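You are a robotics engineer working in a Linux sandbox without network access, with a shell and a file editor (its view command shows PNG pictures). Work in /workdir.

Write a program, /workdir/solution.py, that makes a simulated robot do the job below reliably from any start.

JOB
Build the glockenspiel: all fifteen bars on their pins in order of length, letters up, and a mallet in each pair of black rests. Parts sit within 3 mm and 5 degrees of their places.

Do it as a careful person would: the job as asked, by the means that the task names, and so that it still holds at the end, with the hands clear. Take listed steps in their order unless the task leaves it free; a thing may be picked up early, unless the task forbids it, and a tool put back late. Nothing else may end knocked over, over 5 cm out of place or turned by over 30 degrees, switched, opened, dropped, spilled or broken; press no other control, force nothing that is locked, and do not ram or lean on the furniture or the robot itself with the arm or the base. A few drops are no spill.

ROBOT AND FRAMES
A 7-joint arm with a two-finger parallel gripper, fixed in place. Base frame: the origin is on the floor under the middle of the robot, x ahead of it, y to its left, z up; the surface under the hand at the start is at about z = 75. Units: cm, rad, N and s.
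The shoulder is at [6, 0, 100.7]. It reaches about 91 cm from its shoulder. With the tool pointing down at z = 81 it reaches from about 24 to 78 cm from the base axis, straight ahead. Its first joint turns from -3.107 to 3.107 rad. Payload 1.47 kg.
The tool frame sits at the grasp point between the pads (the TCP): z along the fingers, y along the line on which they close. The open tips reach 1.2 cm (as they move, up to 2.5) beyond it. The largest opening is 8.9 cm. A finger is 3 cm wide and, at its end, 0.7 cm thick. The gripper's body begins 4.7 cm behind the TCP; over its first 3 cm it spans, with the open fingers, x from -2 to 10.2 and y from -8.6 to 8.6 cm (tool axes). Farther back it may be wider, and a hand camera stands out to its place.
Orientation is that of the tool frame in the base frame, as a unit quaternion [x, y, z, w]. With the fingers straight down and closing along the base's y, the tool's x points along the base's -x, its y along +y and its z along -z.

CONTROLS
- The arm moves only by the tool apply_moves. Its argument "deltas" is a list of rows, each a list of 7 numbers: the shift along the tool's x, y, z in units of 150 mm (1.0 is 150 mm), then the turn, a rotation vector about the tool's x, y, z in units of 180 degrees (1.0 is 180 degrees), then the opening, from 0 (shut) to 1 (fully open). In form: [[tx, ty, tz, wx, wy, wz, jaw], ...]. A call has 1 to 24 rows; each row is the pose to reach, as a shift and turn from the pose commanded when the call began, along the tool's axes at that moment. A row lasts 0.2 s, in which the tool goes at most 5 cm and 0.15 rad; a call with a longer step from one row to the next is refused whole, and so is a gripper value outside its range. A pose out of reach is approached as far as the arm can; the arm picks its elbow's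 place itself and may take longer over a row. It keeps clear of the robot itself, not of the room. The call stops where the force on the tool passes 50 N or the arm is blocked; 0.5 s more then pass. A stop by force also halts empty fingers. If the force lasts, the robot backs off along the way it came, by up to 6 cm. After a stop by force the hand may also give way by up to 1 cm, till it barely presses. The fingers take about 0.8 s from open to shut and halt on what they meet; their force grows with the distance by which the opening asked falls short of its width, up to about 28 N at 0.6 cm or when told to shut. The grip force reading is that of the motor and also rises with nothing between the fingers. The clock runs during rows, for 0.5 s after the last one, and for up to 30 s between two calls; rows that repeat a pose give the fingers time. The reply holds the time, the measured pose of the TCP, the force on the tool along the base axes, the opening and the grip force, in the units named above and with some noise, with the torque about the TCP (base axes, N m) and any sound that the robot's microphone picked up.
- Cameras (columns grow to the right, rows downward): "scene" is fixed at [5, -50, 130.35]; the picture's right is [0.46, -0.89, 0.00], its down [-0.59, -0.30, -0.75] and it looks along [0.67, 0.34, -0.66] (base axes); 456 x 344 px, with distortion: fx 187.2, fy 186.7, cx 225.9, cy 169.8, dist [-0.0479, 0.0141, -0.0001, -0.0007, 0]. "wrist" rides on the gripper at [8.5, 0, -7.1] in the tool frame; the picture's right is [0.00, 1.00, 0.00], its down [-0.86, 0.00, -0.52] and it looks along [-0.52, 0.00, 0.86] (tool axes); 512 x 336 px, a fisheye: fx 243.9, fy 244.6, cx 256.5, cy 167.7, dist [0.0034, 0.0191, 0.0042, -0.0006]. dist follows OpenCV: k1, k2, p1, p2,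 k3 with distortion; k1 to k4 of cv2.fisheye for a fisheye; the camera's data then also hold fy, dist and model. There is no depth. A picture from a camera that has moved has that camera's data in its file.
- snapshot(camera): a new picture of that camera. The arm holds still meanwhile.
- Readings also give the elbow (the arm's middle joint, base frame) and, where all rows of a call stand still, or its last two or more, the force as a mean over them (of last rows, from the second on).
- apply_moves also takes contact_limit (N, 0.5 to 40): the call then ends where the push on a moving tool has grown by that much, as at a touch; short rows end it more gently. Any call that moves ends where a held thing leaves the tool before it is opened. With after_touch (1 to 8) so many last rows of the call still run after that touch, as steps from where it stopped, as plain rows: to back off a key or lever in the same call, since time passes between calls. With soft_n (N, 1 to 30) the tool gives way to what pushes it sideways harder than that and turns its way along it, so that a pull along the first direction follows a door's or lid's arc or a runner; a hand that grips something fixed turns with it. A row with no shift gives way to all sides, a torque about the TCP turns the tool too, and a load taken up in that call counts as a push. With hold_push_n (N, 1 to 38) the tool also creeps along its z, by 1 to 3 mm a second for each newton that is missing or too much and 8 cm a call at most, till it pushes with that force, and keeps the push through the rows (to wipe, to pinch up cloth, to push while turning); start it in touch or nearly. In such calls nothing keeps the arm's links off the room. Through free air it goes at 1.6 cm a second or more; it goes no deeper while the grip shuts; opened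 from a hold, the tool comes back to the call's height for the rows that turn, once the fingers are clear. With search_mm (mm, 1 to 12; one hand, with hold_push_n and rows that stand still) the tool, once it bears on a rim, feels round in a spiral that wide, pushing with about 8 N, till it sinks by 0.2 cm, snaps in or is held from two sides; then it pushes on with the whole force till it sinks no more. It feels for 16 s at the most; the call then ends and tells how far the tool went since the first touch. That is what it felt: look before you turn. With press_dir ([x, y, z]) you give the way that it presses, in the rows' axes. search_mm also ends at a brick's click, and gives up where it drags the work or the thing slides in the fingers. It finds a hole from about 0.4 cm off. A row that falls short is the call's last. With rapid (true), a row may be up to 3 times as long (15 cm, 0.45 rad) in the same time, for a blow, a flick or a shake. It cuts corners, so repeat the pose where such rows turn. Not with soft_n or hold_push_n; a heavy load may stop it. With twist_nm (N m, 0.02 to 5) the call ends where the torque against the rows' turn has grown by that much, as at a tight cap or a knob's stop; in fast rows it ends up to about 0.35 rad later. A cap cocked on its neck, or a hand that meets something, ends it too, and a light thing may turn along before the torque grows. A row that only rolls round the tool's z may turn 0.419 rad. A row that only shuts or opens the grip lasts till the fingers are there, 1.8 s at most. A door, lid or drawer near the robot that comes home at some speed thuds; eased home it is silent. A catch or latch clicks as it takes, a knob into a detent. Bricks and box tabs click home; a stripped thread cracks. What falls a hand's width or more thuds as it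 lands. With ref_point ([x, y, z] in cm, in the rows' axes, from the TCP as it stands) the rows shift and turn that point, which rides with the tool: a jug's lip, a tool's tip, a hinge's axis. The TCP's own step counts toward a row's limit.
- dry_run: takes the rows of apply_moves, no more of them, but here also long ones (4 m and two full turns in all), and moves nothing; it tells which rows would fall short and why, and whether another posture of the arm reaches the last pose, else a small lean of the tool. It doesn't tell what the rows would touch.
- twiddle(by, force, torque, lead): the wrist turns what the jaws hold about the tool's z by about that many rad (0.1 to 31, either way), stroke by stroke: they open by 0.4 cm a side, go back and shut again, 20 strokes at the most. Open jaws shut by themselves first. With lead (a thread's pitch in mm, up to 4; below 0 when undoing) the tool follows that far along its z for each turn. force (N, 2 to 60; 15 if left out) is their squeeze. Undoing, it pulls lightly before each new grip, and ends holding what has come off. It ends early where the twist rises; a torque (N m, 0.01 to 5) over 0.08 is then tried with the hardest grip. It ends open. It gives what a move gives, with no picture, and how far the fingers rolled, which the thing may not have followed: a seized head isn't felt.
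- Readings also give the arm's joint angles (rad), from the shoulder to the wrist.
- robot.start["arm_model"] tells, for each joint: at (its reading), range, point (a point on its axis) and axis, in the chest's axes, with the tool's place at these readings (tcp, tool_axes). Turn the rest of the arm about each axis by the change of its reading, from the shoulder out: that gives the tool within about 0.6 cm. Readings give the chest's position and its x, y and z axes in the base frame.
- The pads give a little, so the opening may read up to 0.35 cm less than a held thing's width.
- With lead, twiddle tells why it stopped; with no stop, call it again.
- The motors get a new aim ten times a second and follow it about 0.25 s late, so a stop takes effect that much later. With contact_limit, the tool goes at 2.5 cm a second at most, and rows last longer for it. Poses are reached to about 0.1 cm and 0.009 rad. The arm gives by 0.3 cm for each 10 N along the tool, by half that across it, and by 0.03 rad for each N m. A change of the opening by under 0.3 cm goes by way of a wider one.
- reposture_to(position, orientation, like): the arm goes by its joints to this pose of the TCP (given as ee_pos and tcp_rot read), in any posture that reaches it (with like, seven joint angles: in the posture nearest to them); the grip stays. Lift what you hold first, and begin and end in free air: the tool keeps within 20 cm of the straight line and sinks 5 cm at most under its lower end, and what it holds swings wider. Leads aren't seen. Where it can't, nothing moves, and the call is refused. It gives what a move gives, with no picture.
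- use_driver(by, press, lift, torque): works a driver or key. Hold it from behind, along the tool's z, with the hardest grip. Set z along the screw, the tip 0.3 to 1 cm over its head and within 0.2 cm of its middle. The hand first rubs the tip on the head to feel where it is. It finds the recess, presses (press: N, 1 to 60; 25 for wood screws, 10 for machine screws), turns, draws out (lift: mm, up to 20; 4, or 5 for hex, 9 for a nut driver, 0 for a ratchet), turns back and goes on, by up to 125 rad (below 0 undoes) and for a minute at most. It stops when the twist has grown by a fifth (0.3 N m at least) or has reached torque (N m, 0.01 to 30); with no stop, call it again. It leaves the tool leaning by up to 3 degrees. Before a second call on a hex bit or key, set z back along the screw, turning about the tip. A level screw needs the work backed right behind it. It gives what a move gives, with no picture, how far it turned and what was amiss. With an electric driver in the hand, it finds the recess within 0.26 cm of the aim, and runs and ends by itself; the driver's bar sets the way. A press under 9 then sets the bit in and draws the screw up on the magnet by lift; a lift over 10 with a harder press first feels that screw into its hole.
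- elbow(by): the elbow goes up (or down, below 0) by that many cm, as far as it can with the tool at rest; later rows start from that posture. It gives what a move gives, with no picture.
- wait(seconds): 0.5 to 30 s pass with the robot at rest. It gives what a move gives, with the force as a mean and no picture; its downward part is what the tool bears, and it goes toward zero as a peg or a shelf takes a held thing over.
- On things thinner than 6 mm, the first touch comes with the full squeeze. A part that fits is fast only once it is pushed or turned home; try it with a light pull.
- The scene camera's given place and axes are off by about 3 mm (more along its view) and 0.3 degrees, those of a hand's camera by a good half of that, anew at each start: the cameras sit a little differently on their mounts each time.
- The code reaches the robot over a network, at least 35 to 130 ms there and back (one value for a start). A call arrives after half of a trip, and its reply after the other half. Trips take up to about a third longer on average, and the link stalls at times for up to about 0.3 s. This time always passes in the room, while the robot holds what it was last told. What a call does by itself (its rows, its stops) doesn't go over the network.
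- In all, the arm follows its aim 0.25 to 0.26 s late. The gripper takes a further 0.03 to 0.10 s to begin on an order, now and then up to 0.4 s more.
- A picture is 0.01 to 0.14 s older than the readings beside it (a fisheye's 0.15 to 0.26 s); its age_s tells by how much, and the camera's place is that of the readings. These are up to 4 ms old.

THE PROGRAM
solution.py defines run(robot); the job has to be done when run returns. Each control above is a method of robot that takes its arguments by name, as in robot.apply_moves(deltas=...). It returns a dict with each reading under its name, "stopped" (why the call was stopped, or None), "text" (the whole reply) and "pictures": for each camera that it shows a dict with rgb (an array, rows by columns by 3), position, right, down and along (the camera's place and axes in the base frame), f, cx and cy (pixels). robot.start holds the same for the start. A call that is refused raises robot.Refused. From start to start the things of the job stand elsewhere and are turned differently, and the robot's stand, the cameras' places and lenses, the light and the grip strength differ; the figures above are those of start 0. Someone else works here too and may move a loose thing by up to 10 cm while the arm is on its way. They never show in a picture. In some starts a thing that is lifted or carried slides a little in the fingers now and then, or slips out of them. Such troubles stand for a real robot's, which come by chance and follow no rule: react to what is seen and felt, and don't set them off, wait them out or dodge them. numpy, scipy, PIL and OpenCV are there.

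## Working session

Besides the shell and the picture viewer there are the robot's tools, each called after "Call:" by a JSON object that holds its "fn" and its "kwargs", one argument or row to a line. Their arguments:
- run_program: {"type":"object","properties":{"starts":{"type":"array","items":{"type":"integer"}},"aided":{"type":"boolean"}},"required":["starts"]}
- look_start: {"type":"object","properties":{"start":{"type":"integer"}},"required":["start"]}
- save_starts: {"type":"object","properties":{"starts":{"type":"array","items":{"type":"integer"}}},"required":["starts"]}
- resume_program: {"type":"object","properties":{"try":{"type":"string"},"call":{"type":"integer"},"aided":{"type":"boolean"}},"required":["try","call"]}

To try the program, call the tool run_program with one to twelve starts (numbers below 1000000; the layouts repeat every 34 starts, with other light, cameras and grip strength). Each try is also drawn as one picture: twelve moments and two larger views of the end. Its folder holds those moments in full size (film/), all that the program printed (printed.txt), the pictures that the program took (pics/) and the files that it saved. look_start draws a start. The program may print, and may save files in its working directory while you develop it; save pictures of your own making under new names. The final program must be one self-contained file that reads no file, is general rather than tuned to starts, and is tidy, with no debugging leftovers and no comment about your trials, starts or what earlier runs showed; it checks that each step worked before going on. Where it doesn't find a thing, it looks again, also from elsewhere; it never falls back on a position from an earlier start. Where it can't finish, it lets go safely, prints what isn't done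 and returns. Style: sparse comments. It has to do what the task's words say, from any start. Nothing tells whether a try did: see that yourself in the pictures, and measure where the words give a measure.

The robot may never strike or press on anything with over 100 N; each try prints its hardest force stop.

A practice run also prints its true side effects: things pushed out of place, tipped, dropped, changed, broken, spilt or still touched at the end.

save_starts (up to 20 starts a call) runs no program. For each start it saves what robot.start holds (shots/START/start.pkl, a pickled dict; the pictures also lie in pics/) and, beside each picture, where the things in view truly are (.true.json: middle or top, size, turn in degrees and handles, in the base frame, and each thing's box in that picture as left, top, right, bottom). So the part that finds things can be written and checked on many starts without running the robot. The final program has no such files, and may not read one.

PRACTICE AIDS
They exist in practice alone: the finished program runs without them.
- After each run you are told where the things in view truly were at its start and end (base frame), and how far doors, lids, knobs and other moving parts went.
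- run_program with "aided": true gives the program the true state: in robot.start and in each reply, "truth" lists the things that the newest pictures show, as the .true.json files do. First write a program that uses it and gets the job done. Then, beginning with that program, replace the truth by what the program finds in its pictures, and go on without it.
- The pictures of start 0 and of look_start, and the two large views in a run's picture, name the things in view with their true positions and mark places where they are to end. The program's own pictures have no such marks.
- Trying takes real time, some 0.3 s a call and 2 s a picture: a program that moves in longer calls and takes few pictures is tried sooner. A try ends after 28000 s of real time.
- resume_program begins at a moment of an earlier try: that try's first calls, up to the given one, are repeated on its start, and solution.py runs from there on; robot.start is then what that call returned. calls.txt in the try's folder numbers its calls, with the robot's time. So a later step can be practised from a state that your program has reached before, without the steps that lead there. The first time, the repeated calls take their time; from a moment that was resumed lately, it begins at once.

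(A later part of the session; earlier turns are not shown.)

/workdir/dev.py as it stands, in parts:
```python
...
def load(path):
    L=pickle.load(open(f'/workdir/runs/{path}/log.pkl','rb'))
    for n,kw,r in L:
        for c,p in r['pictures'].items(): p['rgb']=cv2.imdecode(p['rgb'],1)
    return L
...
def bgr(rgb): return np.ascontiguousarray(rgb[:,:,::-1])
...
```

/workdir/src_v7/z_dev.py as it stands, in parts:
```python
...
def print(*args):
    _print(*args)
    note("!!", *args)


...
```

Call:
{"fn": "run_program", "kwargs": {
  "starts": [75,76,77,78,79,80,81,82,83,84,85,86]
}}

```text
start 75: the program ran to its end; ended at 475 s after 277 calls; force stops 0; side effects: none; picture: runs/052_start75/film.png
truly, at the start (base frame, cm): glockenspiel frame middle [35.8, 28.0, 78.5], turned -90.0 degrees; chime bar middle [34.1, 3.0, 77.2], turned -93.0 degrees; chime bar middle [34.1, 63.2, 77.2], turned -88.0 degrees; chime bar middle [34.1, -12.3, 77.2], turned -90.0 degrees; chime bar middle [34.1, 53.0, 77.2], turned -92.0 degrees; chime bar middle [34.1, -2.1, 77.2], turned -87.0 degrees; chime bar middle [34.1, 68.3, 77.2], turned -89.0 degrees; chime bar middle [34.1, -7.2, 77.2], turned -91.0 degrees; chime bar middle [34.1, 58.1, 77.2], turned -93.0 degrees; chime bar middle [48.6, -7.2, 77.2], turned -88.0 degrees; chime bar middle [48.6, 68.3, 77.2], turned -90.0 degrees; chime bar middle [48.6, -2.1, 77.2], turned -92.0 degrees; chime bar middle [48.6, 53.0, 77.2], turned -87.0 degrees; chime bar middle [48.6, -12.3, 77.2], turned -89.0 degrees; chime bar middle [48.6, 63.2, 77.2], turned -91.0 degrees; chime bar middle [48.6, 3.0, 77.2], turned -93.0 degrees
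truly, at the end (base frame, cm): glockenspiel frame middle [35.8, 28.0, 78.5], turned -90.0 degrees; chime bar middle [36.4, 45.2, 79.8], turned -90.0 degrees; chime bar middle [36.3, 42.8, 79.8], turned -90.0 degrees; chime bar middle [36.3, 40.3, 79.8], turned -90.0 degrees; chime bar middle [36.3, 37.9, 79.8], turned -90.0 degrees; chime bar middle [36.3, 35.4, 79.8], turned -90.0 degrees; chime bar middle [36.4, 32.9, 79.8], turned -89.0 degrees; chime bar middle [36.3, 30.5, 79.8], turned -90.0 degrees; chime bar middle [36.4, 28.1, 79.8], turned -90.0 degrees; chime bar middle [36.3, 25.6, 79.8], turned -90.0 degrees; chime bar middle [36.4, 23.0, 79.8], turned -89.0 degrees; chime bar middle [36.4, 20.6, 79.8], turned -91.0 degrees; chime bar middle [36.3, 18.2, 79.8], turned -90.0 degrees; chime bar middle [36.3, 15.8, 79.8], turned -89.0 degrees; chime bar middle [36.3, 13.3, 79.8], turned -90.0 degrees; chime bar middle [36.3, 10.8, 79.8], turned -90.0 degrees
The glockenspiel is built.

start 76: the program ran to its end; ended at 410 s after 252 calls; force stops 0; side effects: none; picture: runs/052_start76/film.png
truly, at the start (base frame, cm): glockenspiel frame middle [45.8, 18.0, 78.5], turned -90.0 degrees; chime bar middle [44.1, -7.0, 77.2], turned -93.0 degrees; chime bar middle [44.1, 53.2, 77.2], turned -88.0 degrees; chime bar middle [44.1, -22.3, 77.2], turned -90.0 degrees; chime bar middle [44.1, 43.0, 77.2], turned -92.0 degrees; chime bar middle [44.1, -12.1, 77.2], turned -87.0 degrees; chime bar middle [44.1, 58.3, 77.2], turned -89.0 degrees; chime bar middle [44.1, -17.2, 77.2], turned -91.0 degrees; chime bar middle [44.1, 48.1, 77.2], turned -93.0 degrees; chime bar middle [58.6, -17.2, 77.2], turned -88.0 degrees; chime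 bar middle [58.6, 58.3, 77.2], turned -90.0 degrees; chime bar middle [58.6, -12.1, 77.2], turned -92.0 degrees; chime bar middle [58.6, 43.0, 77.2], turned -87.0 degrees; chime bar middle [58.6, -22.3, 77.2], turned -89.0 degrees; chime bar middle [58.6, 53.2, 77.2], turned -91.0 degrees; chime bar middle [58.6, -7.0, 77.2], turned -93.0 degrees
truly, at the end (base frame, cm): glockenspiel frame middle [45.8, 18.0, 78.5], turned -90.0 degrees; chime bar middle [46.3, 35.1, 79.8], turned -90.0 degrees; chime bar middle [46.4, 32.7, 79.8], turned -90.0 degrees; chime bar middle [46.4, 30.2, 79.8], turned -89.0 degrees; chime bar middle [46.3, 27.7, 79.8], turned -90.0 degrees; chime bar middle [46.3, 25.4, 79.8], turned -90.0 degrees; chime bar middle [46.3, 22.9, 79.8], turned -90.0 degrees; chime bar middle [46.4, 20.4, 79.8], turned -90.0 degrees; chime bar middle [46.3, 18.0, 79.8], turned -90.0 degrees; chime bar middle [46.4, 15.5, 79.8], turned -90.0 degrees; chime bar middle [46.4, 13.1, 79.8], turned -91.0 degrees; chime bar middle [46.4, 10.6, 79.8], turned -90.0 degrees; chime bar middle [46.4, 8.1, 79.8], turned -91.0 degrees; chime bar middle [46.4, 5.7, 79.8], turned -90.0 degrees; chime bar middle [46.3, 3.2, 79.8], turned -90.0 degrees; chime bar middle [46.3, 0.8, 79.8], turned -90.0 degrees
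The glockenspiel is built.

start 77: the program ran to its end; ended at 778 s after 437 calls; force stops 0; side effects: none; picture: runs/052_start77/film.png
truly, at the start (base frame, cm): glockenspiel frame middle [34.5, 15.8, 78.5], turned 93.0 degrees; chime bar middle [34.1, -7.0, 77.2], turned -93.0 degrees; chime bar middle [34.1, 53.2, 77.2], turned -88.0 degrees; chime bar middle [34.1, -22.3, 77.2], turned -90.0 degrees; chime bar middle [34.1, 43.0, 77.2], turned -92.0 degrees; chime bar middle [34.1, -12.1, 77.2], turned -87.0 degrees; chime bar middle [34.1, 58.3, 77.2], turned -89.0 degrees; chime bar middle [34.1, -17.2, 77.2], turned -91.0 degrees; chime bar middle [34.1, 48.1, 77.2], turned -93.0 degrees; chime bar middle [48.6, -17.2, 77.2], turned -88.0 degrees; chime bar middle [48.6, 58.3, 77.2], turned -90.0 degrees; chime bar middle [48.6, -12.1, 77.2], turned -92.0 degrees; chime bar middle [48.6, 43.0, 77.2], turned -87.0 degrees; chime bar middle [48.6, -22.3, 77.2], turned -89.0 degrees; chime bar middle [48.6, 53.2, 77.2], turned -91.0 degrees; chime bar middle [48.6, -7.0, 77.2], turned -93.0 degrees
truly, at the end (base frame, cm): glockenspiel frame middle [34.5, 15.8, 78.5], turned 93.0 degrees; chime bar middle [34.9, -1.3, 79.8], turned 93.0 degrees; chime bar middle [34.7, 1.2, 79.8], turned 93.0 degrees; chime bar middle [34.7, 3.5, 79.8], turned 94.0 degrees; chime bar middle [34.5, 6.0, 79.8], turned 93.0 degrees; chime bar middle [34.5, 8.5, 79.8], turned 93.0 degrees; chime bar middle [34.3, 10.9, 79.8], turned 93.0 degrees; chime bar middle [34.2, 13.4, 79.8], turned 93.0 degrees; chime bar middle [34.1, 15.8, 79.8], turned 93.0 degrees; chime bar middle [33.9, 18.2, 79.8], turned 93.0 degrees; chime bar middle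 [33.8, 20.7, 79.8], turned 93.0 degrees; chime bar middle [33.6, 23.1, 79.8], turned 93.0 degrees; chime bar middle [33.6, 25.6, 79.8], turned 93.0 degrees; chime bar middle [33.3, 28.0, 79.8], turned 93.0 degrees; chime bar middle [33.3, 30.4, 79.8], turned 93.0 degrees; chime bar middle [33.2, 32.9, 79.8], turned 92.0 degrees
Setback: stopped in row 9: the held thing left the tool; the commanded pose is now the measured one
Setback: a bar cannot be gripped
Setback: a bar cannot be gripped
The glockenspiel is built.

start 78: the program ran to its end; ended at 451 s after 263 calls; force stops 0; side effects: none; picture: runs/052_start78/film.png
truly, at the start (base frame, cm): glockenspiel frame middle [35.8, 28.0, 78.5], turned -90.0 degrees; chime bar middle [34.1, 3.0, 77.2], turned -93.0 degrees; chime bar middle [34.1, 63.2, 77.2], turned -88.0 degrees; chime bar middle [34.1, -12.3, 77.2], turned -90.0 degrees; chime bar middle [34.1, 53.0, 77.2], turned -92.0 degrees; chime bar middle [34.1, -2.1, 77.2], turned -87.0 degrees; chime bar middle [34.1, 68.3, 77.2], turned -89.0 degrees; chime bar middle [34.1, -7.2, 77.2], turned -91.0 degrees; chime bar middle [34.1, 58.1, 77.2], turned -93.0 degrees; chime bar middle [48.6, -7.2, 77.2], turned -88.0 degrees; chime bar middle [48.6, 68.3, 77.2], turned -90.0 degrees; chime bar middle [48.6, -2.1, 77.2], turned -92.0 degrees; chime bar middle [48.6, 53.0, 77.2], turned -87.0 degrees; chime bar middle [48.6, -12.3, 77.2], turned -89.0 degrees; chime bar middle [48.6, 63.2, 77.2], turned -91.0 degrees; chime bar middle [48.6, 3.0, 77.2], turned -93.0 degrees
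truly, at the end (base frame, cm): glockenspiel frame middle [35.8, 28.0, 78.5], turned -90.0 degrees; chime bar middle [36.3, 45.1, 79.8], turned -90.0 degrees; chime bar middle [36.4, 42.7, 79.8], turned -90.0 degrees; chime bar middle [36.4, 40.2, 79.8], turned -90.0 degrees; chime bar middle [36.3, 37.8, 79.8], turned -90.0 degrees; chime bar middle [36.4, 35.4, 79.8], turned -90.0 degrees; chime bar middle [36.4, 32.9, 79.8], turned -90.0 degrees; chime bar middle [36.4, 30.4, 79.8], turned -90.0 degrees; chime bar middle [36.4, 27.9, 79.8], turned -90.0 degrees; chime bar middle [36.4, 25.5, 79.8], turned -90.0 degrees; chime bar middle [36.4, 23.1, 79.8], turned -90.0 degrees; chime bar middle [36.4, 20.6, 79.8], turned -91.0 degrees; chime bar middle [36.4, 18.3, 79.8], turned -90.0 degrees; chime bar middle [36.4, 15.8, 79.8], turned -90.0 degrees; chime bar middle [36.4, 13.3, 79.8], turned -90.0 degrees; chime bar middle [36.4, 10.9, 79.8], turned -90.0 degrees
The glockenspiel is built.

start 79: the program ran to its end; ended at 411 s after 251 calls; force stops 0; side effects: none; picture: runs/052_start79/film.png
truly, at the start (base frame, cm): glockenspiel frame middle [35.8, 28.0, 78.5], turned -90.0 degrees; chime bar middle [34.1, 3.0, 77.2], turned -93.0 degrees; chime bar middle [34.1, 63.2, 77.2], turned -88.0 degrees; chime bar middle [34.1, -12.3, 77.2], turned -90.0 degrees; chime bar middle [34.1, 53.0, 77.2], turned -92.0 degrees; chime bar middle [34.1, -2.1, 77.2], turned -87.0 degrees; chime bar middle [34.1, 68.3, 77.2], turned -89.0 degrees; chime bar middle [34.1, -7.2, 77.2], turned -91.0 degrees; chime bar middle [34.1, 58.1, 77.2], turned -93.0 degrees; chime bar middle [48.6, -7.2, 77.2], turned -88.0 degrees; chime bar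 middle [48.6, 68.3, 77.2], turned -90.0 degrees; chime bar middle [48.6, -2.1, 77.2], turned -92.0 degrees; chime bar middle [48.6, 53.0, 77.2], turned -87.0 degrees; chime bar middle [48.6, -12.3, 77.2], turned -89.0 degrees; chime bar middle [48.6, 63.2, 77.2], turned -91.0 degrees; chime bar middle [48.6, 3.0, 77.2], turned -93.0 degrees
truly, at the end (base frame, cm): glockenspiel frame middle [35.8, 28.0, 78.5], turned -90.0 degrees; chime bar middle [36.3, 45.1, 79.8], turned -90.0 degrees; chime bar middle [36.3, 42.6, 79.8], turned -90.0 degrees; chime bar middle [36.3, 40.2, 79.8], turned -90.0 degrees; chime bar middle [36.2, 37.8, 79.8], turned -90.0 degrees; chime bar middle [36.4, 35.3, 79.8], turned -90.0 degrees; chime bar middle [36.3, 33.0, 79.8], turned -90.0 degrees; chime bar middle [36.4, 30.4, 79.8], turned -90.0 degrees; chime bar middle [36.4, 28.1, 79.8], turned -90.0 degrees; chime bar middle [36.3, 25.6, 79.8], turned -90.0 degrees; chime bar middle [36.4, 23.0, 79.8], turned -90.0 degrees; chime bar middle [36.3, 20.6, 79.8], turned -90.0 degrees; chime bar middle [36.3, 18.1, 79.8], turned -90.0 degrees; chime bar middle [36.4, 15.7, 79.8], turned -90.0 degrees; chime bar middle [36.4, 13.3, 79.8], turned -90.0 degrees; chime bar middle [36.3, 10.9, 79.8], turned -90.0 degrees
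The glockenspiel is built.

start 80: the program ran to its end; ended at 576 s after 357 calls; force stops 0; side effects: none; picture: runs/052_start80/film.png
truly, at the start (base frame, cm): glockenspiel frame middle [40.8, 18.0, 78.5], turned -90.0 degrees; chime bar middle [39.1, -7.0, 77.2], turned -93.0 degrees; chime bar middle [39.1, 53.2, 77.2], turned -88.0 degrees; chime bar middle [39.1, -22.3, 77.2], turned -90.0 degrees; chime bar middle [39.1, 43.0, 77.2], turned -92.0 degrees; chime bar middle [39.1, -12.1, 77.2], turned -87.0 degrees; chime bar middle [39.1, 58.3, 77.2], turned -89.0 degrees; chime bar middle [39.1, -17.2, 77.2], turned -91.0 degrees; chime bar middle [39.1, 48.1, 77.2], turned -93.0 degrees; chime bar middle [53.6, -17.2, 77.2], turned -88.0 degrees; chime bar middle [53.6, 58.3, 77.2], turned -90.0 degrees; chime bar middle [53.6, -12.1, 77.2], turned -92.0 degrees; chime bar middle [53.6, 43.0, 77.2], turned -87.0 degrees; chime bar middle [53.6, -22.3, 77.2], turned -89.0 degrees; chime bar middle [53.6, 53.2, 77.2], turned -91.0 degrees; chime bar middle [53.6, -7.0, 77.2], turned -93.0 degrees
truly, at the end (base frame, cm): glockenspiel frame middle [40.8, 18.0, 78.5], turned -90.0 degrees; chime bar middle [41.3, 35.1, 79.8], turned -90.0 degrees; chime bar middle [41.3, 32.7, 79.8], turned -90.0 degrees; chime bar middle [41.4, 30.2, 79.8], turned -90.0 degrees; chime bar middle [41.3, 27.8, 79.8], turned -90.0 degrees; chime bar middle [41.4, 25.3, 79.8], turned -90.0 degrees; chime bar middle [41.3, 22.8, 79.8], turned -90.0 degrees; chime bar middle [41.4, 20.4, 79.8], turned -90.0 degrees; chime bar middle [41.4, 17.9, 79.8], turned -90.0 degrees; chime bar middle [41.3, 15.5, 79.8], turned -90.0 degrees; chime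 bar middle [41.4, 13.1, 79.8], turned -90.0 degrees; chime bar middle [41.4, 10.6, 79.8], turned -90.0 degrees; chime bar middle [41.3, 8.1, 79.8], turned -90.0 degrees; chime bar middle [41.4, 5.8, 79.8], turned -91.0 degrees; chime bar middle [41.4, 3.3, 79.8], turned -89.0 degrees; chime bar middle [41.4, 0.8, 79.8], turned -90.0 degrees
Setback: stopped in row 9: the held thing left the tool; the commanded pose is now the measured one
Setback: stopped in row 10: the held thing left the tool; the commanded pose is now the measured one
Setback: a bar cannot be gripped
The glockenspiel is built.

start 81: the program ran to its end; ended at 432 s after 257 calls; force stops 0; side effects: none; picture: runs/052_start81/film.png
truly, at the start (base frame, cm): glockenspiel frame middle [35.8, 23.0, 78.5], turned -90.0 degrees; chime bar middle [34.1, -2.0, 77.2], turned -93.0 degrees; chime bar middle [34.1, 58.2, 77.2], turned -88.0 degrees; chime bar middle [34.1, -17.3, 77.2], turned -90.0 degrees; chime bar middle [34.1, 48.0, 77.2], turned -92.0 degrees; chime bar middle [34.1, -7.1, 77.2], turned -87.0 degrees; chime bar middle [34.1, 63.3, 77.2], turned -89.0 degrees; chime bar middle [34.1, -12.2, 77.2], turned -91.0 degrees; chime bar middle [34.1, 53.1, 77.2], turned -93.0 degrees; chime bar middle [48.6, -12.2, 77.2], turned -88.0 degrees; chime bar middle [48.6, 63.3, 77.2], turned -90.0 degrees; chime bar middle [48.6, -7.1, 77.2], turned -92.0 degrees; chime bar middle [48.6, 48.0, 77.2], turned -87.0 degrees; chime bar middle [48.6, -17.3, 77.2], turned -89.0 degrees; chime bar middle [48.6, 58.2, 77.2], turned -91.0 degrees; chime bar middle [48.6, -2.0, 77.2], turned -93.0 degrees
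truly, at the end (base frame, cm): glockenspiel frame middle [35.8, 23.0, 78.5], turned -90.0 degrees; chime bar middle [36.3, 40.1, 79.8], turned -90.0 degrees; chime bar middle [36.4, 37.7, 79.8], turned -90.0 degrees; chime bar middle [36.4, 35.2, 79.8], turned -90.0 degrees; chime bar middle [36.4, 32.8, 79.8], turned -90.0 degrees; chime bar middle [36.4, 30.3, 79.8], turned -90.0 degrees; chime bar middle [36.4, 27.9, 79.8], turned -90.0 degrees; chime bar middle [36.4, 25.5, 79.8], turned -90.0 degrees; chime bar middle [36.3, 22.9, 79.8], turned -90.0 degrees; chime bar middle [36.4, 20.5, 79.8], turned -90.0 degrees; chime bar middle [36.3, 18.1, 79.8], turned -90.0 degrees; chime bar middle [36.4, 15.6, 79.8], turned -89.0 degrees; chime bar middle [36.3, 13.1, 79.8], turned -90.0 degrees; chime bar middle [36.4, 10.8, 79.8], turned -89.0 degrees; chime bar middle [36.4, 8.4, 79.8], turned -90.0 degrees; chime bar middle [36.2, 5.9, 79.8], turned -90.0 degrees
The glockenspiel is built.

start 82: the program ran to its end; ended at 423 s after 254 calls; force stops 0; side effects: none; picture: runs/052_start82/film.png
truly, at the start (base frame, cm): glockenspiel frame middle [35.8, 23.0, 78.5], turned -90.0 degrees; chime bar middle [34.1, -2.0, 77.2], turned -93.0 degrees; chime bar middle [34.1, 58.2, 77.2], turned -88.0 degrees; chime bar middle [34.1, -17.3, 77.2], turned -90.0 degrees; chime bar middle [34.1, 48.0, 77.2], turned -92.0 degrees; chime bar middle [34.1, -7.1, 77.2], turned -87.0 degrees; chime bar middle [34.1, 63.3, 77.2], turned -89.0 degrees; chime bar middle [34.1, -12.2, 77.2], turned -91.0 degrees; chime bar middle [34.1, 53.1, 77.2], turned -93.0 degrees; chime bar middle [48.6, -12.2, 77.2], turned -88.0 degrees; chime bar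 middle [48.6, 63.3, 77.2], turned -90.0 degrees; chime bar middle [48.6, -7.1, 77.2], turned -92.0 degrees; chime bar middle [48.6, 48.0, 77.2], turned -87.0 degrees; chime bar middle [48.6, -17.3, 77.2], turned -89.0 degrees; chime bar middle [48.6, 58.2, 77.2], turned -91.0 degrees; chime bar middle [48.6, -2.0, 77.2], turned -93.0 degrees
truly, at the end (base frame, cm): glockenspiel frame middle [35.8, 23.0, 78.5], turned -90.0 degrees; chime bar middle [36.3, 40.1, 79.8], turned -90.0 degrees; chime bar middle [36.3, 37.7, 79.8], turned -91.0 degrees; chime bar middle [36.3, 35.2, 79.8], turned -89.0 degrees; chime bar middle [36.4, 32.8, 79.8], turned -90.0 degrees; chime bar middle [36.3, 30.3, 79.8], turned -90.0 degrees; chime bar middle [36.4, 27.9, 79.8], turned -90.0 degrees; chime bar middle [36.4, 25.5, 79.8], turned -90.0 degrees; chime bar middle [36.4, 23.0, 79.8], turned -90.0 degrees; chime bar middle [36.3, 20.5, 79.8], turned -90.0 degrees; chime bar middle [36.4, 18.1, 79.8], turned -90.0 degrees; chime bar middle [36.3, 15.6, 79.8], turned -90.0 degrees; chime bar middle [36.3, 13.2, 79.8], turned -91.0 degrees; chime bar middle [36.4, 10.8, 79.8], turned -90.0 degrees; chime bar middle [36.4, 8.3, 79.8], turned -90.0 degrees; chime bar middle [36.4, 5.9, 79.8], turned -90.0 degrees
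The glockenspiel is built.

start 83: the program ran to its end; ended at 423 s after 257 calls; force stops 0; side effects: none; picture: runs/052_start83/film.png
truly, at the start (base frame, cm): glockenspiel frame middle [35.8, 28.0, 78.5], turned -90.0 degrees; chime bar middle [34.1, 3.0, 77.2], turned -93.0 degrees; chime bar middle [34.1, 63.2, 77.2], turned -88.0 degrees; chime bar middle [34.1, -12.3, 77.2], turned -90.0 degrees; chime bar middle [34.1, 53.0, 77.2], turned -92.0 degrees; chime bar middle [34.1, -2.1, 77.2], turned -87.0 degrees; chime bar middle [34.1, 68.3, 77.2], turned -89.0 degrees; chime bar middle [34.1, -7.2, 77.2], turned -91.0 degrees; chime bar middle [34.1, 58.1, 77.2], turned -93.0 degrees; chime bar middle [48.6, -7.2, 77.2], turned -88.0 degrees; chime bar middle [48.6, 68.3, 77.2], turned -90.0 degrees; chime bar middle [48.6, -2.1, 77.2], turned -92.0 degrees; chime bar middle [48.6, 53.0, 77.2], turned -87.0 degrees; chime bar middle [48.6, -12.3, 77.2], turned -89.0 degrees; chime bar middle [48.6, 63.2, 77.2], turned -91.0 degrees; chime bar middle [48.6, 3.0, 77.2], turned -93.0 degrees
truly, at the end (base frame, cm): glockenspiel frame middle [35.8, 28.0, 78.5], turned -90.0 degrees; chime bar middle [36.3, 45.1, 79.8], turned -90.0 degrees; chime bar middle [36.3, 42.7, 79.8], turned -90.0 degrees; chime bar middle [36.2, 40.3, 79.8], turned -91.0 degrees; chime bar middle [36.3, 37.8, 79.8], turned -90.0 degrees; chime bar middle [36.3, 35.4, 79.8], turned -90.0 degrees; chime bar middle [36.3, 32.9, 79.8], turned -90.0 degrees; chime bar middle [36.3, 30.4, 79.8], turned -89.0 degrees; chime bar middle [36.3, 28.0, 79.8], turned -90.0 degrees; chime bar middle [36.3, 25.6, 79.8], turned -90.0 degrees; chime bar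 middle [36.2, 23.1, 79.8], turned -90.0 degrees; chime bar middle [36.4, 20.7, 79.8], turned -90.0 degrees; chime bar middle [36.4, 18.2, 79.8], turned -90.0 degrees; chime bar middle [36.3, 15.7, 79.8], turned -90.0 degrees; chime bar middle [36.3, 13.3, 79.8], turned -90.0 degrees; chime bar middle [36.2, 10.9, 79.8], turned -90.0 degrees
The glockenspiel is built.

start 84: the program ran to its end; ended at 598 s after 378 calls; force stops 0; side effects: none; picture: runs/052_start84/film.png
truly, at the start (base frame, cm): glockenspiel frame middle [40.8, 28.0, 78.5], turned -90.0 degrees; chime bar middle [39.1, 3.0, 77.2], turned -93.0 degrees; chime bar middle [39.1, 63.2, 77.2], turned -88.0 degrees; chime bar middle [39.1, -12.3, 77.2], turned -90.0 degrees; chime bar middle [39.1, 53.0, 77.2], turned -92.0 degrees; chime bar middle [39.1, -2.1, 77.2], turned -87.0 degrees; chime bar middle [39.1, 68.3, 77.2], turned -89.0 degrees; chime bar middle [39.1, -7.2, 77.2], turned -91.0 degrees; chime bar middle [39.1, 58.1, 77.2], turned -93.0 degrees; chime bar middle [53.6, -7.2, 77.2], turned -88.0 degrees; chime bar middle [53.6, 68.3, 77.2], turned -90.0 degrees; chime bar middle [53.6, -2.1, 77.2], turned -92.0 degrees; chime bar middle [53.6, 53.0, 77.2], turned -87.0 degrees; chime bar middle [53.6, -12.3, 77.2], turned -89.0 degrees; chime bar middle [53.6, 63.2, 77.2], turned -91.0 degrees; chime bar middle [53.6, 3.0, 77.2], turned -93.0 degrees
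truly, at the end (base frame, cm): glockenspiel frame middle [40.8, 28.0, 78.5], turned -90.0 degrees; chime bar middle [41.3, 45.1, 79.8], turned -90.0 degrees; chime bar middle [41.2, 42.7, 79.8], turned -90.0 degrees; chime bar middle [41.3, 40.2, 79.8], turned -91.0 degrees; chime bar middle [41.3, 37.7, 79.8], turned -90.0 degrees; chime bar middle [41.3, 35.4, 79.8], turned -90.0 degrees; chime bar middle [41.3, 32.9, 79.8], turned -90.0 degrees; chime bar middle [41.4, 30.4, 79.8], turned -90.0 degrees; chime bar middle [41.3, 27.9, 79.8], turned -90.0 degrees; chime bar middle [41.4, 25.6, 79.8], turned -90.0 degrees; chime bar middle [41.3, 23.1, 79.8], turned -90.0 degrees; chime bar middle [41.4, 20.6, 79.8], turned -89.0 degrees; chime bar middle [41.3, 18.2, 79.8], turned -90.0 degrees; chime bar middle [41.4, 15.8, 79.8], turned -91.0 degrees; chime bar middle [41.4, 13.3, 79.8], turned -89.0 degrees; chime bar middle [41.3, 10.8, 79.8], turned -90.0 degrees
Setback: stopped in row 8: the held thing left the tool; the commanded pose is now the measured one
Setback: a bar is not where it was
Setback: a bar is not where it was
Setback: stopped in row 7: the held thing left the tool; the commanded pose is now the measured one
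The glockenspiel is built.

start 85: the program ran to its end; ended at 448 s after 273 calls; force stops 0; side effects: none; picture: runs/052_start85/film.png
truly, at the start (base frame, cm): glockenspiel frame middle [35.8, 33.0, 78.5], turned -90.0 degrees; chime bar middle [34.1, 8.0, 77.2], turned -93.0 degrees; chime bar middle [34.1, 68.2, 77.2], turned -88.0 degrees; chime bar middle [34.1, -7.3, 77.2], turned -90.0 degrees; chime bar middle [34.1, 58.0, 77.2], turned -92.0 degrees; chime bar middle [34.1, 2.9, 77.2], turned -87.0 degrees; chime bar middle [34.1, 73.3, 77.2], turned -89.0 degrees; chime bar middle [34.1, -2.2, 77.2], turned -91.0 degrees; chime bar middle [34.1, 63.1, 77.2], turned -93.0 degrees; chime bar middle [48.6, -2.2, 77.2], turned -88.0 degrees; chime bar middle [48.6, 73.3, 77.2], turned -90.0 degrees; chime bar middle [48.6, 2.9, 77.2], turned -92.0 degrees; chime bar middle [48.6, 58.0, 77.2], turned -87.0 degrees; chime bar middle [48.6, -7.3, 77.2], turned -89.0 degrees; chime bar middle [48.6, 68.2, 77.2], turned -91.0 degrees; chime bar middle [48.6, 8.0, 77.2], turned -93.0 degrees
truly, at the end (base frame, cm): glockenspiel frame middle [35.8, 33.0, 78.5], turned -90.0 degrees; chime bar middle [36.3, 50.1, 79.8], turned -90.0 degrees; chime bar middle [36.4, 47.8, 79.8], turned -90.0 degrees; chime bar middle [36.4, 45.2, 79.8], turned -89.0 degrees; chime bar middle [36.3, 42.8, 79.8], turned -90.0 degrees; chime bar middle [36.3, 40.4, 79.8], turned -90.0 degrees; chime bar middle [36.3, 38.0, 79.8], turned -90.0 degrees; chime bar middle [36.4, 35.4, 79.8], turned -90.0 degrees; chime bar middle [36.3, 33.1, 79.8], turned -90.0 degrees; chime bar middle [36.3, 30.6, 79.8], turned -90.0 degrees; chime bar middle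 [36.4, 28.1, 79.8], turned -90.0 degrees; chime bar middle [36.4, 25.6, 79.8], turned -90.0 degrees; chime bar middle [36.3, 23.1, 79.8], turned -90.0 degrees; chime bar middle [36.3, 20.7, 79.8], turned -88.0 degrees; chime bar middle [36.3, 18.3, 79.8], turned -90.0 degrees; chime bar middle [36.3, 15.8, 79.8], turned -90.0 degrees
The glockenspiel is built.

start 86: the program ran to its end; ended at 440 s after 263 calls; force stops 0; side effects: none; picture: runs/052_start86/film.png
truly, at the start (base frame, cm): glockenspiel frame middle [35.7, 27.9, 78.5], turned -90.0 degrees; chime bar middle [34.0, 2.9, 77.2], turned -93.0 degrees; chime bar middle [34.1, 63.1, 77.2], turned -88.0 degrees; chime bar middle [34.0, -12.4, 77.2], turned -90.0 degrees; chime bar middle [34.1, 52.9, 77.2], turned -92.0 degrees; chime bar middle [34.0, -2.2, 77.2], turned -87.0 degrees; chime bar middle [34.1, 68.2, 77.2], turned -89.0 degrees; chime bar middle [34.0, -7.3, 77.2], turned -91.0 degrees; chime bar middle [34.1, 58.0, 77.2], turned -93.0 degrees; chime bar middle [48.5, -7.3, 77.2], turned -88.0 degrees; chime bar middle [48.6, 68.2, 77.2], turned -90.0 degrees; chime bar middle [48.5, -2.2, 77.2], turned -92.0 degrees; chime bar middle [48.6, 52.9, 77.2], turned -87.0 degrees; chime bar middle [48.5, -12.4, 77.2], turned -89.0 degrees; chime bar middle [48.6, 63.1, 77.2], turned -91.0 degrees; chime bar middle [48.5, 2.9, 77.2], turned -93.0 degrees
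truly, at the end (base frame, cm): glockenspiel frame middle [35.7, 27.9, 78.5], turned -90.0 degrees; chime bar middle [36.3, 45.0, 79.8], turned -90.0 degrees; chime bar middle [36.3, 42.6, 79.8], turned -90.0 degrees; chime bar middle [36.3, 40.1, 79.8], turned -90.0 degrees; chime bar middle [36.2, 37.7, 79.8], turned -90.0 degrees; chime bar middle [36.3, 35.2, 79.8], turned -90.0 degrees; chime bar middle [36.2, 32.8, 79.8], turned -90.0 degrees; chime bar middle [36.3, 30.3, 79.8], turned -91.0 degrees; chime bar middle [36.3, 27.9, 79.8], turned -90.0 degrees; chime bar middle [36.2, 25.5, 79.8], turned -90.0 degrees; chime bar middle [36.3, 22.9, 79.8], turned -89.0 degrees; chime bar middle [36.3, 20.6, 79.8], turned -90.0 degrees; chime bar middle [36.3, 18.1, 79.8], turned -90.0 degrees; chime bar middle [36.3, 15.7, 79.8], turned -90.0 degrees; chime bar middle [36.3, 13.2, 79.8], turned -90.0 degrees; chime bar middle [36.3, 10.7, 79.8], turned -89.0 degrees
The glockenspiel is built.
```

```bash
cd /workdir && cp solution.py final_v7.py.txt && python ends.py 052 && python meas2.py 052 2>&1 | tail -30; cat ends.py
```

```text
75:  head off [-0.  -0.2 -3.2] mm, 0.5 deg (fit 1.0)  head off [ 0.6 -0.3 -2.1] mm, 0.4 deg (fit 1.0)
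76:  head off [ 0.4  0.3 -2.8] mm, 0.3 deg (fit 1.0)  head off [-0.3  0.4 -2.5] mm, 0.4 deg (fit 1.0)
77:  head off [-0.8 -0.5 -2.6] mm, 0.5 deg (fit 1.0)  head off [-0.1 -0.1 -2.2] mm, 0.2 deg (fit 1.0)
78:  head off [ 0.3  0.7 -3.2] mm, 0.7 deg (fit 1.0)  head off [-0.2  0.1 -2.4] mm, 0.1 deg (fit 1.0)
79:  head off [-0.9  0.1 -3. ] mm, 0.2 deg (fit 1.0)  head off [-1.1 -0.1 -1.9] mm, 0.2 deg (fit 1.0)
80:  head off [ 0.6  0.1 -3.3] mm, 0.4 deg (fit 1.0)  head off [-1.  -0.3 -2.2] mm, 0.4 deg (fit 1.0)
81:  head off [-0.3 -0.1 -3.8] mm, 0.6 deg (fit 1.0)  head off [-0.6 -0.4 -2.4] mm, 0.1 deg (fit 1.0)
82:  head off [-0.7 -0.1 -2.2] mm, 0.1 deg (fit 1.0)  head off [ 0.1 -0.4 -2.8] mm, 0.4 deg (fit 1.0)
83:  head off [ 0.1  0.3 -3.2] mm, 0.1 deg (fit 1.0)  head off [-0.2  0.1 -2.8] mm, 0.1 deg (fit 1.0)
84:  head off [-0.3 -0.1 -3.3] mm, 0.4 deg (fit 1.0)  head off [ 0.   0.3 -2.6] mm, 0.2 deg (fit 1.0)
85:  head off [ 0.   0.  -2.9] mm, 0.3 deg (fit 1.0)  head off [-0.1 -0.3 -2.3] mm, 0.4 deg (fit 1.0)
86:  head off [ 0.3 -0.3 -3.4] mm, 0.3 deg (fit 1.0)  head off [-0.9 -0.6 -2.4] mm, 0.1 deg (fit 1.0)
import sys,glob,cv2,numpy as np
ims=[]
for d in sorted(glob.glob(f'/workdir/runs/{sys.argv[1]}_start*'),key=lambda d:int(d.split('start')[-1])):
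    P=sorted(glob.glob(d+'/pics/*_wrist.png'),key=lambda f:int(f.split('/')[-1].split('_')[0]))
    im=cv2.imread(P[-4])[20:240,80:432]; im=cv2.resize(im,None,fx=1.45,fy=1.45,interpolation=cv2.INTER_CUBIC)
    im=np.uint8(np.clip(im*(75/im.mean()),0,255))
    cv2.putText(im,d.split('start')[-1],(5,22),0,.8,(255,255,255),2); ims.append(im)
while len(ims)%3: ims.append(0*ims[0])
cv2.imwrite('/workdir/v/o.png',np.vstack([np.hstack(ims[i:i+3]) for i in range(0,len(ims),3)]))
```

View /workdir/v/o.png

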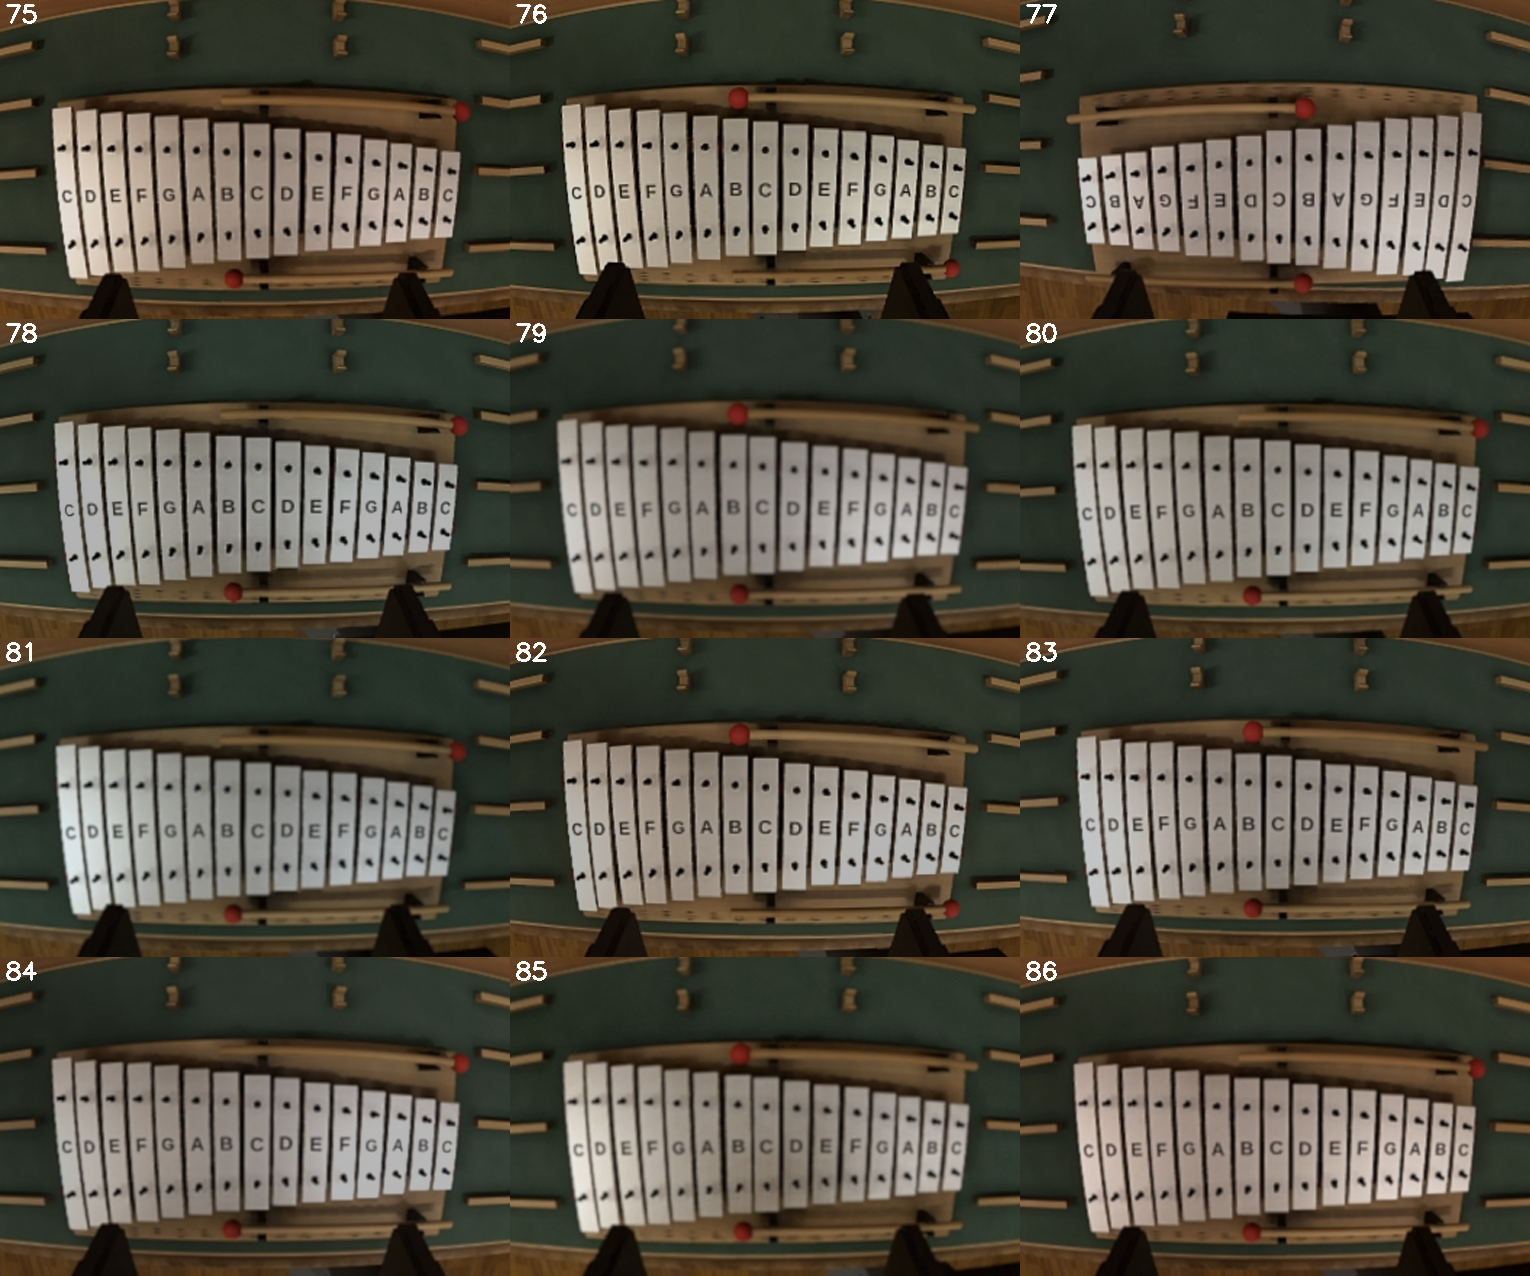

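```bash
cd /workdir && ls runs | tail -22; cat runs/051_start26/printed.txt | tail -40; cat x7.py x14.py; cat ev2.sh show.py
```

```text
042_start9
043_start12
044_start12
045_start12
046_start12
047_start12
048_start9
049_start9
050_start26
051_start26
052_start75
052_start76
052_start77
052_start78
052_start79
052_start80
052_start81
052_start82
052_start83
052_start84
052_start85
052_start86
def _known_frame(self):
    self.frame = Frame(_FRAME[:3], turn(_FRAME[3] * Z))
    self.hand.mind_elbow()
    self.calibrate()
    self.located = True
    self.homes = {n: Bar([_RACK[0] + x, _RACK[1] + y, 77.5], np.eye(3), n) for n, x, y in ((0, -2.2, -25), (3, -2.2, 25), (14, 12.3, -25))}


Builder.locate_frame = _known_frame
_sv = Builder.survey
_n = [0]
def _survey(self, k):
    _sv(self, k)
    _n[0] += 1
    if _n[0] > _MAX or (_n[0] > 1 and not self.strays and _STOP(self)):
        raise SystemExit
Builder.survey = _survey
_r0 = run
def run(robot):
    try:
        _r0(robot)
    except SystemExit:
        pass
awk -v a=${2:-0} -v b=${3:-9999} '$1>=a && $1<=b' runs/$1/notes.txt | grep -E "!!|separ|survey|strays|turning|laid|stood|gap|touched" | sed -E 's/survey.*\] (\[[0-9, ]*\]) \{[^}]*\} (\[[^]]*\]).*/survey \2/; s/array//g; s/ !!//; s/Setback: //; s/ stopped in row.*/ STOP/; s/touched \[ *[^ ]+ +[^ ]+ +([^] ]+) *\].*/t\1/; s/([0-9]\.[0-9])[0-9]+/\1/g; s/ +/ /g' | cut -c1-${4:-95} | tr '\n' ';'; echo
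import sys
from dev import *
ims=[]
for a in sys.argv[1:]:
    run,idx=a.split(':'); L=load(run)
    for i in idx.split(','):
        i=int(i)
        while L[i][0]!='snapshot': i-=1
        im=bgr(L[i][2]['pictures']['wrist']['rgb']); cv2.putText(im,f'{run[4:]}:{i}',(5,330),0,.5,(255,255,255),1); ims.append(im)
sheet(ims,3)
```

View /workdir/runs/052_start77/film.png

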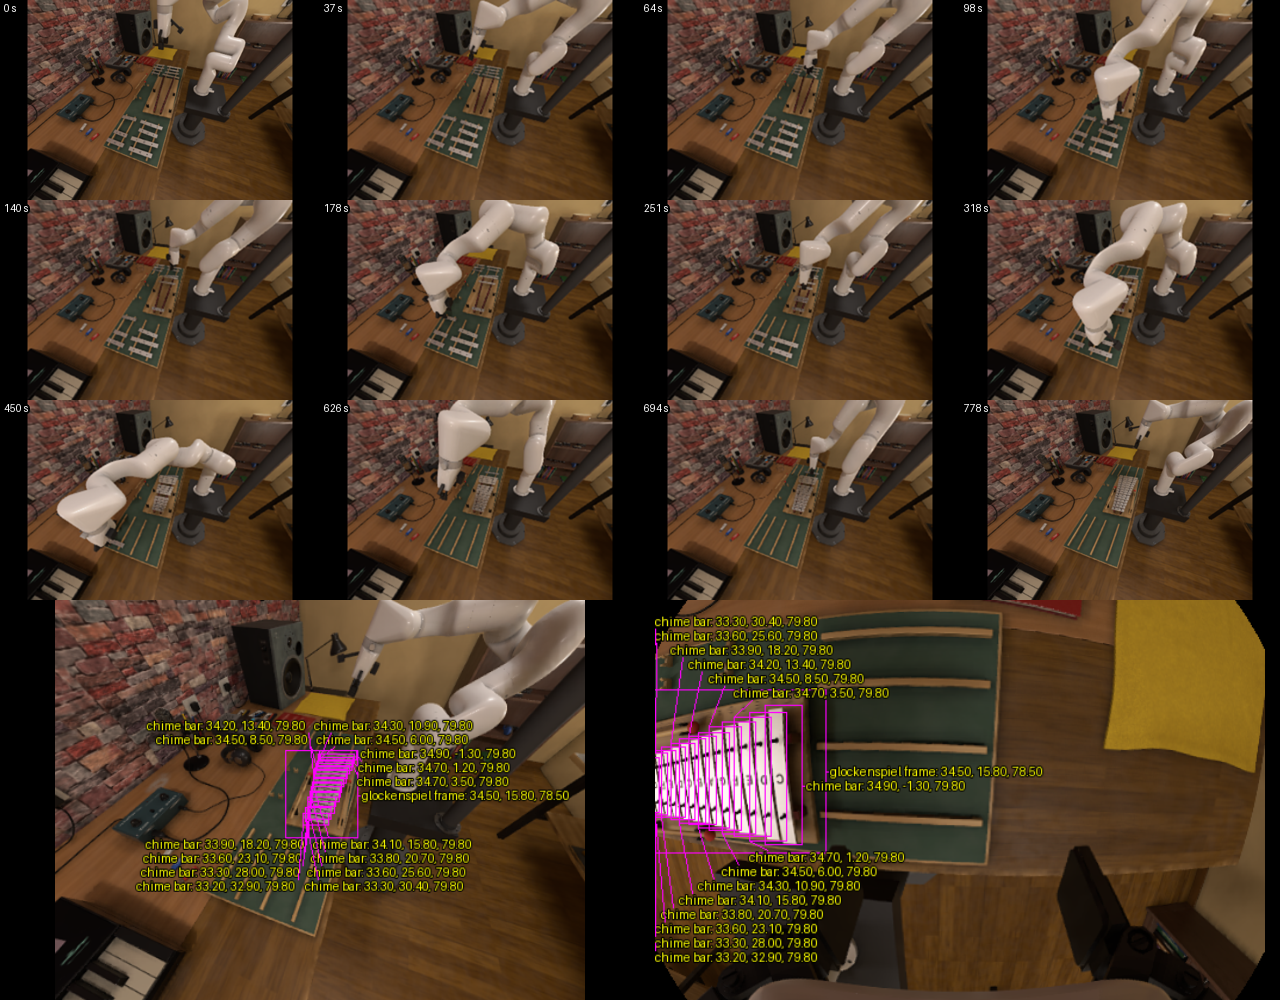

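```bash
cd /workdir && ls runs/051_start26 && grep -vE "seat |prongs|rested" runs/051_start26/notes.txt | cut -c1-220 | head -60
```

```text
calls.txt
film
film.png
log.pkl
notes.txt
pics
printed.txt
solution.py
   2   unwound [0.   0.01 0.05] [-0.319, -0.197, -0.002, 2.077, -0.003, 1.264, 0.005]
  12 frame [36.39 28.03 75.76] [ 0.21 -0.11  0.02  0.   -0.    0.  ] [0.97 0.79]
  15   unwound [ 0.05  0.06 -0.04] [0.74, -0.195, 0.003, 2.079, -0.002, 1.258, 0.003]
  36 survey [36.45 28.06 75.76] [0.94 0.8 ] [0, 1, 2, 3, 4, 5, 6, 7, 8, 9, 10, 12, 13, 14] {-1: 1, 1: -1} [10.89] []
  39   inspect [47.29 34.34 76.33] [-0.02  0.05 -0.02] 10.94 [1. 1. 1. 1.]
  39   read 11 [0.98 0.8 ] 0.45
  39 bar 11.00 0 [47.29 34.36 76.35] 1.57 [1. 1. 1. 1.] 1449.60
  41   behind [10.69 -0.23  2.54] 0.26
  43   shoved [10.7   6.28  2.61] stopped in row 3: the force on the tool changed by as much as was asked; the commanded pose now lies on the row's line, as far along as the tool got
  46   behind [ 7.01 20.93  3.24] 0.28
  50   unwound [ 0.02 -0.03  0.07] [0.876, -0.197, 0.019, 2.077, 0.007, 1.262, -0.005]
  64 survey [36.45 28.09 75.76] [0.93 0.79] [0, 1, 2, 3, 4, 5, 6, 7, 8, 9, 10, 12, 13, 14] {-1: 1, 1: -1} [10.84] []
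  66   unwound [-0.    0.04 -0.02] [-0.304, -0.195, -0.017, 2.077, -0.003, 1.264, 0.003]
  68   inspect [47.33 40.62 76.41] [-0.03  0.03  0.04] 11.01 [1.   1.   1.   0.92]
  68   read 11 [0.99 0.81] 0.45
  68 bar 11.00 0 [47.33 40.62 76.42] 1.57 [1.   1.   1.   0.92] 1500.00
  70   behind [10.66  5.92  2.52] 0.24
  71   shoved [10.66  6.23  2.52] stopped in row 4: the force on the tool changed by as much as was asked; the commanded pose now lies on the row's line, as far along as the tool got
  74   behind [ 7.03 21.1   2.55] 0.24
  75   shoved [10.43 21.08  2.51] None
  79   unwound [ 0.09 -0.03 -0.01] [0.846, -0.195, 0.028, 2.075, 0.003, 1.262, -0.003]
  93 survey [36.44 28.09 75.76] [0.92 0.74] [0, 1, 2, 3, 4, 5, 6, 7, 8, 9, 10, 12, 13, 14] {-1: 1, 1: -1} [10.84] []
  95   unwound [-0.01  0.03 -0.05] [-0.159, -0.199, -0.012, 2.082, -0.005, 1.257, 0.003]
  97   inspect [47.37 40.57 76.4 ] [-0.09 -0.01  0.09] 10.89 [1.   1.   1.   0.88]
  97   read 11 [0.99 0.79] 0.43
  97 bar 11.00 0 [47.37 40.61 76.45] 1.57 [1.   1.   1.   0.92] 1552.10
  99   behind [10.75  5.86  2.51] 0.17
 100   shoved [10.69  6.25  2.53] stopped in row 4: the force on the tool changed by as much as was asked; the commanded pose now lies on the row's line, as far along as the tool got
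 103   behind [ 6.96 21.1   2.56] 0.17
 104   shoved [10.41 21.12  2.56] None
 108   unwound [ 0.05 -0.01  0.  ] [0.824, -0.197, 0.049, 2.079, 0.01, 1.26, -0.012]
 122 strays [(array([10.9 , 12.58,  0.57]), 9.327441666388387, array([0.  , 0.04, 1.  ])), (array([10.89, 12.62,  0.29]), 9.8, array([0., 0., 1.]))]
 122 survey [36.44 28.08 75.76] [0.92 0.7 ] [0, 1, 2, 3, 4, 5, 6, 7, 8, 9, 10, 12, 13, 14] {-1: 1, 1: -1} [] []
 125   behind [10.69  5.98  2.52] 0.18
 126   shoved [10.8   6.27  2.53] stopped in row 4: the force on the tool changed by as much as was asked; the commanded pose now lies on the row's line, as far along as the tool got
 129   behind [ 7.   21.03  2.53] 0.18
 130   shoved [10.49 21.01  2.53] None
 134   unwound [ 0.03 -0.01  0.02] [0.848, -0.199, 0.024, 2.08, 0.007, 1.257, -0.005]
 148 survey [36.45 28.1  75.76] [0.94 0.74] [0, 1, 2, 3, 4, 5, 6, 7, 8, 9, 10, 12, 13, 14] {-1: 1, 1: -1} [10.87] []
 150   inspect [47.32 40.62 76.34] [-0.07  0.03  0.01] 10.90 [1.   1.   1.   0.96]
 150   read 11 [0.97 0.79] 0.42
 150 bar 11.00 0 [47.32 40.65 76.38] 1.57 [1.   1.   1.   0.96] 1646.50
 152   behind [10.73  5.89  2.51] 0.25
 153   shoved [10.74  6.25  2.54] stopped in row 4: the force on the tool changed by as much as was asked; the commanded pose now lies on the row's line, as far along as the tool got
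 156   behind [ 7.   21.03  2.54] 0.24
 157   shoved [10.38 21.16  2.5 ] None
 161   unwound [ 0.04 -0.01 -0.01] [0.848, -0.195, 0.026, 2.075, 0.005, 1.262, -0.005]
 175 survey [36.44 28.08 75.76] [0.93 0.78] [0, 1, 2, 3, 4, 5, 6, 7, 8, 9, 10, 12, 13, 14] {-1: 1, 1: -1} [10.81] []
 177   unwound [-0.07 -0.    0.01] [-0.304, -0.199, -0.021, 2.08, -0.003, 1.26, 0.003]
 179   inspect [47.31 40.61 76.36] [-0.04  0.03  0.02] 10.94 [1. 1. 1. 1.]
 179   read 11 [0.98 0.8 ] 0.45
 179 bar 11.00 0 [47.31 40.63 76.39] 1.57 [1. 1. 1. 1.] 1696.90
 181   behind [10.66  5.99  2.53] 0.15
 182   shoved [10.72  6.27  2.56] stopped in row 4: the force on the tool changed by as much as was asked; the commanded pose now lies on the row's line, as far along as the tool got
 185   behind [ 6.95 21.11  2.52] 0.15
 186   shoved [10.34 21.14  2.51] None
 190   unwound [ 0.04  0.02 -0.02] [0.846, -0.192, 0.03, 2.073, 0.007, 1.262, -0.007]
 204 strays [(array([10.89, 12.6 ,  0.62]), 9.4, array([-0.03, -0.  ,  1.  ])), (array([10.91, 12.58,  0.55]), 9.339411744913471, array([0.  , 0.05, 1.  ]))]
 204 survey [36.44 28.1  75.76] [0.93 0.72] [0, 1, 2, 3, 4, 5, 6, 7, 8, 9, 10, 12, 13, 14] {-1: 1, 1: -1} [] []
```

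```bash
cd /workdir && python - <<'E'
from dev import *
L=load('051_start26')
for i in (43,71,100,126):
    r=L[i][2]; print(i,L[i][0],r['ee_pos'],r['force'],r['torque'],r['text'][:200].replace('\n',' | '))
ims=[]
for i in (39,68):
    while L[i][0]!='snapshot': i-=1
    im=bgr(L[i][2]['pictures']['wrist']['rgb']); im=np.uint8(np.clip(im*(85/im.mean()),0,255)); ims.append(cv2.resize(im,None,fx=1.7,fy=1.7,interpolation=cv2.INTER_CUBIC))
cv2.imwrite('v/o.png',np.hstack(ims))
E
```

```text
43 apply_moves [47.15, 34.34, 78.37] [-0.5, -1.5, 0.8] [-0.01, 0.0, 0.01] t: 1461.7 | ee_pos: [47.15, 34.34, 78.37] | tcp_rot: [0.708, 0.706, -0.004, 0.004] | force: [-0.5, -1.5, 0.8] | torque: [-0.01, 0.0, 0.01] | opening: 0.26 | finger_force: 0.2 | joint angles: [0.005, 0.637, 0.761, 1
71 apply_moves [47.11, 34.31, 78.28] [-0.3, 0.3, 0.9] [-0.01, 0.05, -0.02] t: 1507.5 | ee_pos: [47.11, 34.31, 78.28] | tcp_rot: [0.709, 0.705, -0.003, 0.001] | force: [-0.3, 0.3, 0.9] | torque: [-0.01, 0.05, -0.02] | opening: 0.24 | finger_force: 0.0 | joint angles: [0.304, 0.52, 0.419, 1
100 apply_moves [47.13, 34.33, 78.29] [-0.8, -0.1, 1.0] [0.01, -0.02, -0.01] t: 1560.2 | ee_pos: [47.13, 34.33, 78.29] | tcp_rot: [0.707, 0.708, 0.0, 0.001] | force: [-0.8, -0.1, 1.0] | torque: [0.01, -0.02, -0.01] | opening: 0.17 | finger_force: 0.0 | joint angles: [0.337, 0.51, 0.382, 1.9
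126 apply_moves [47.25, 34.34, 78.29] [-0.7, -1.8, -0.2] [0.03, 0.04, -0.02] t: 1607.0 | ee_pos: [47.25, 34.34, 78.29] | tcp_rot: [0.707, 0.707, -0.002, 0.002] | force: [-0.7, -1.8, -0.2] | torque: [0.03, 0.04, -0.02] | opening: 0.18 | finger_force: 0.0 | joint angles: [0.956, 0.499, -0.278
```

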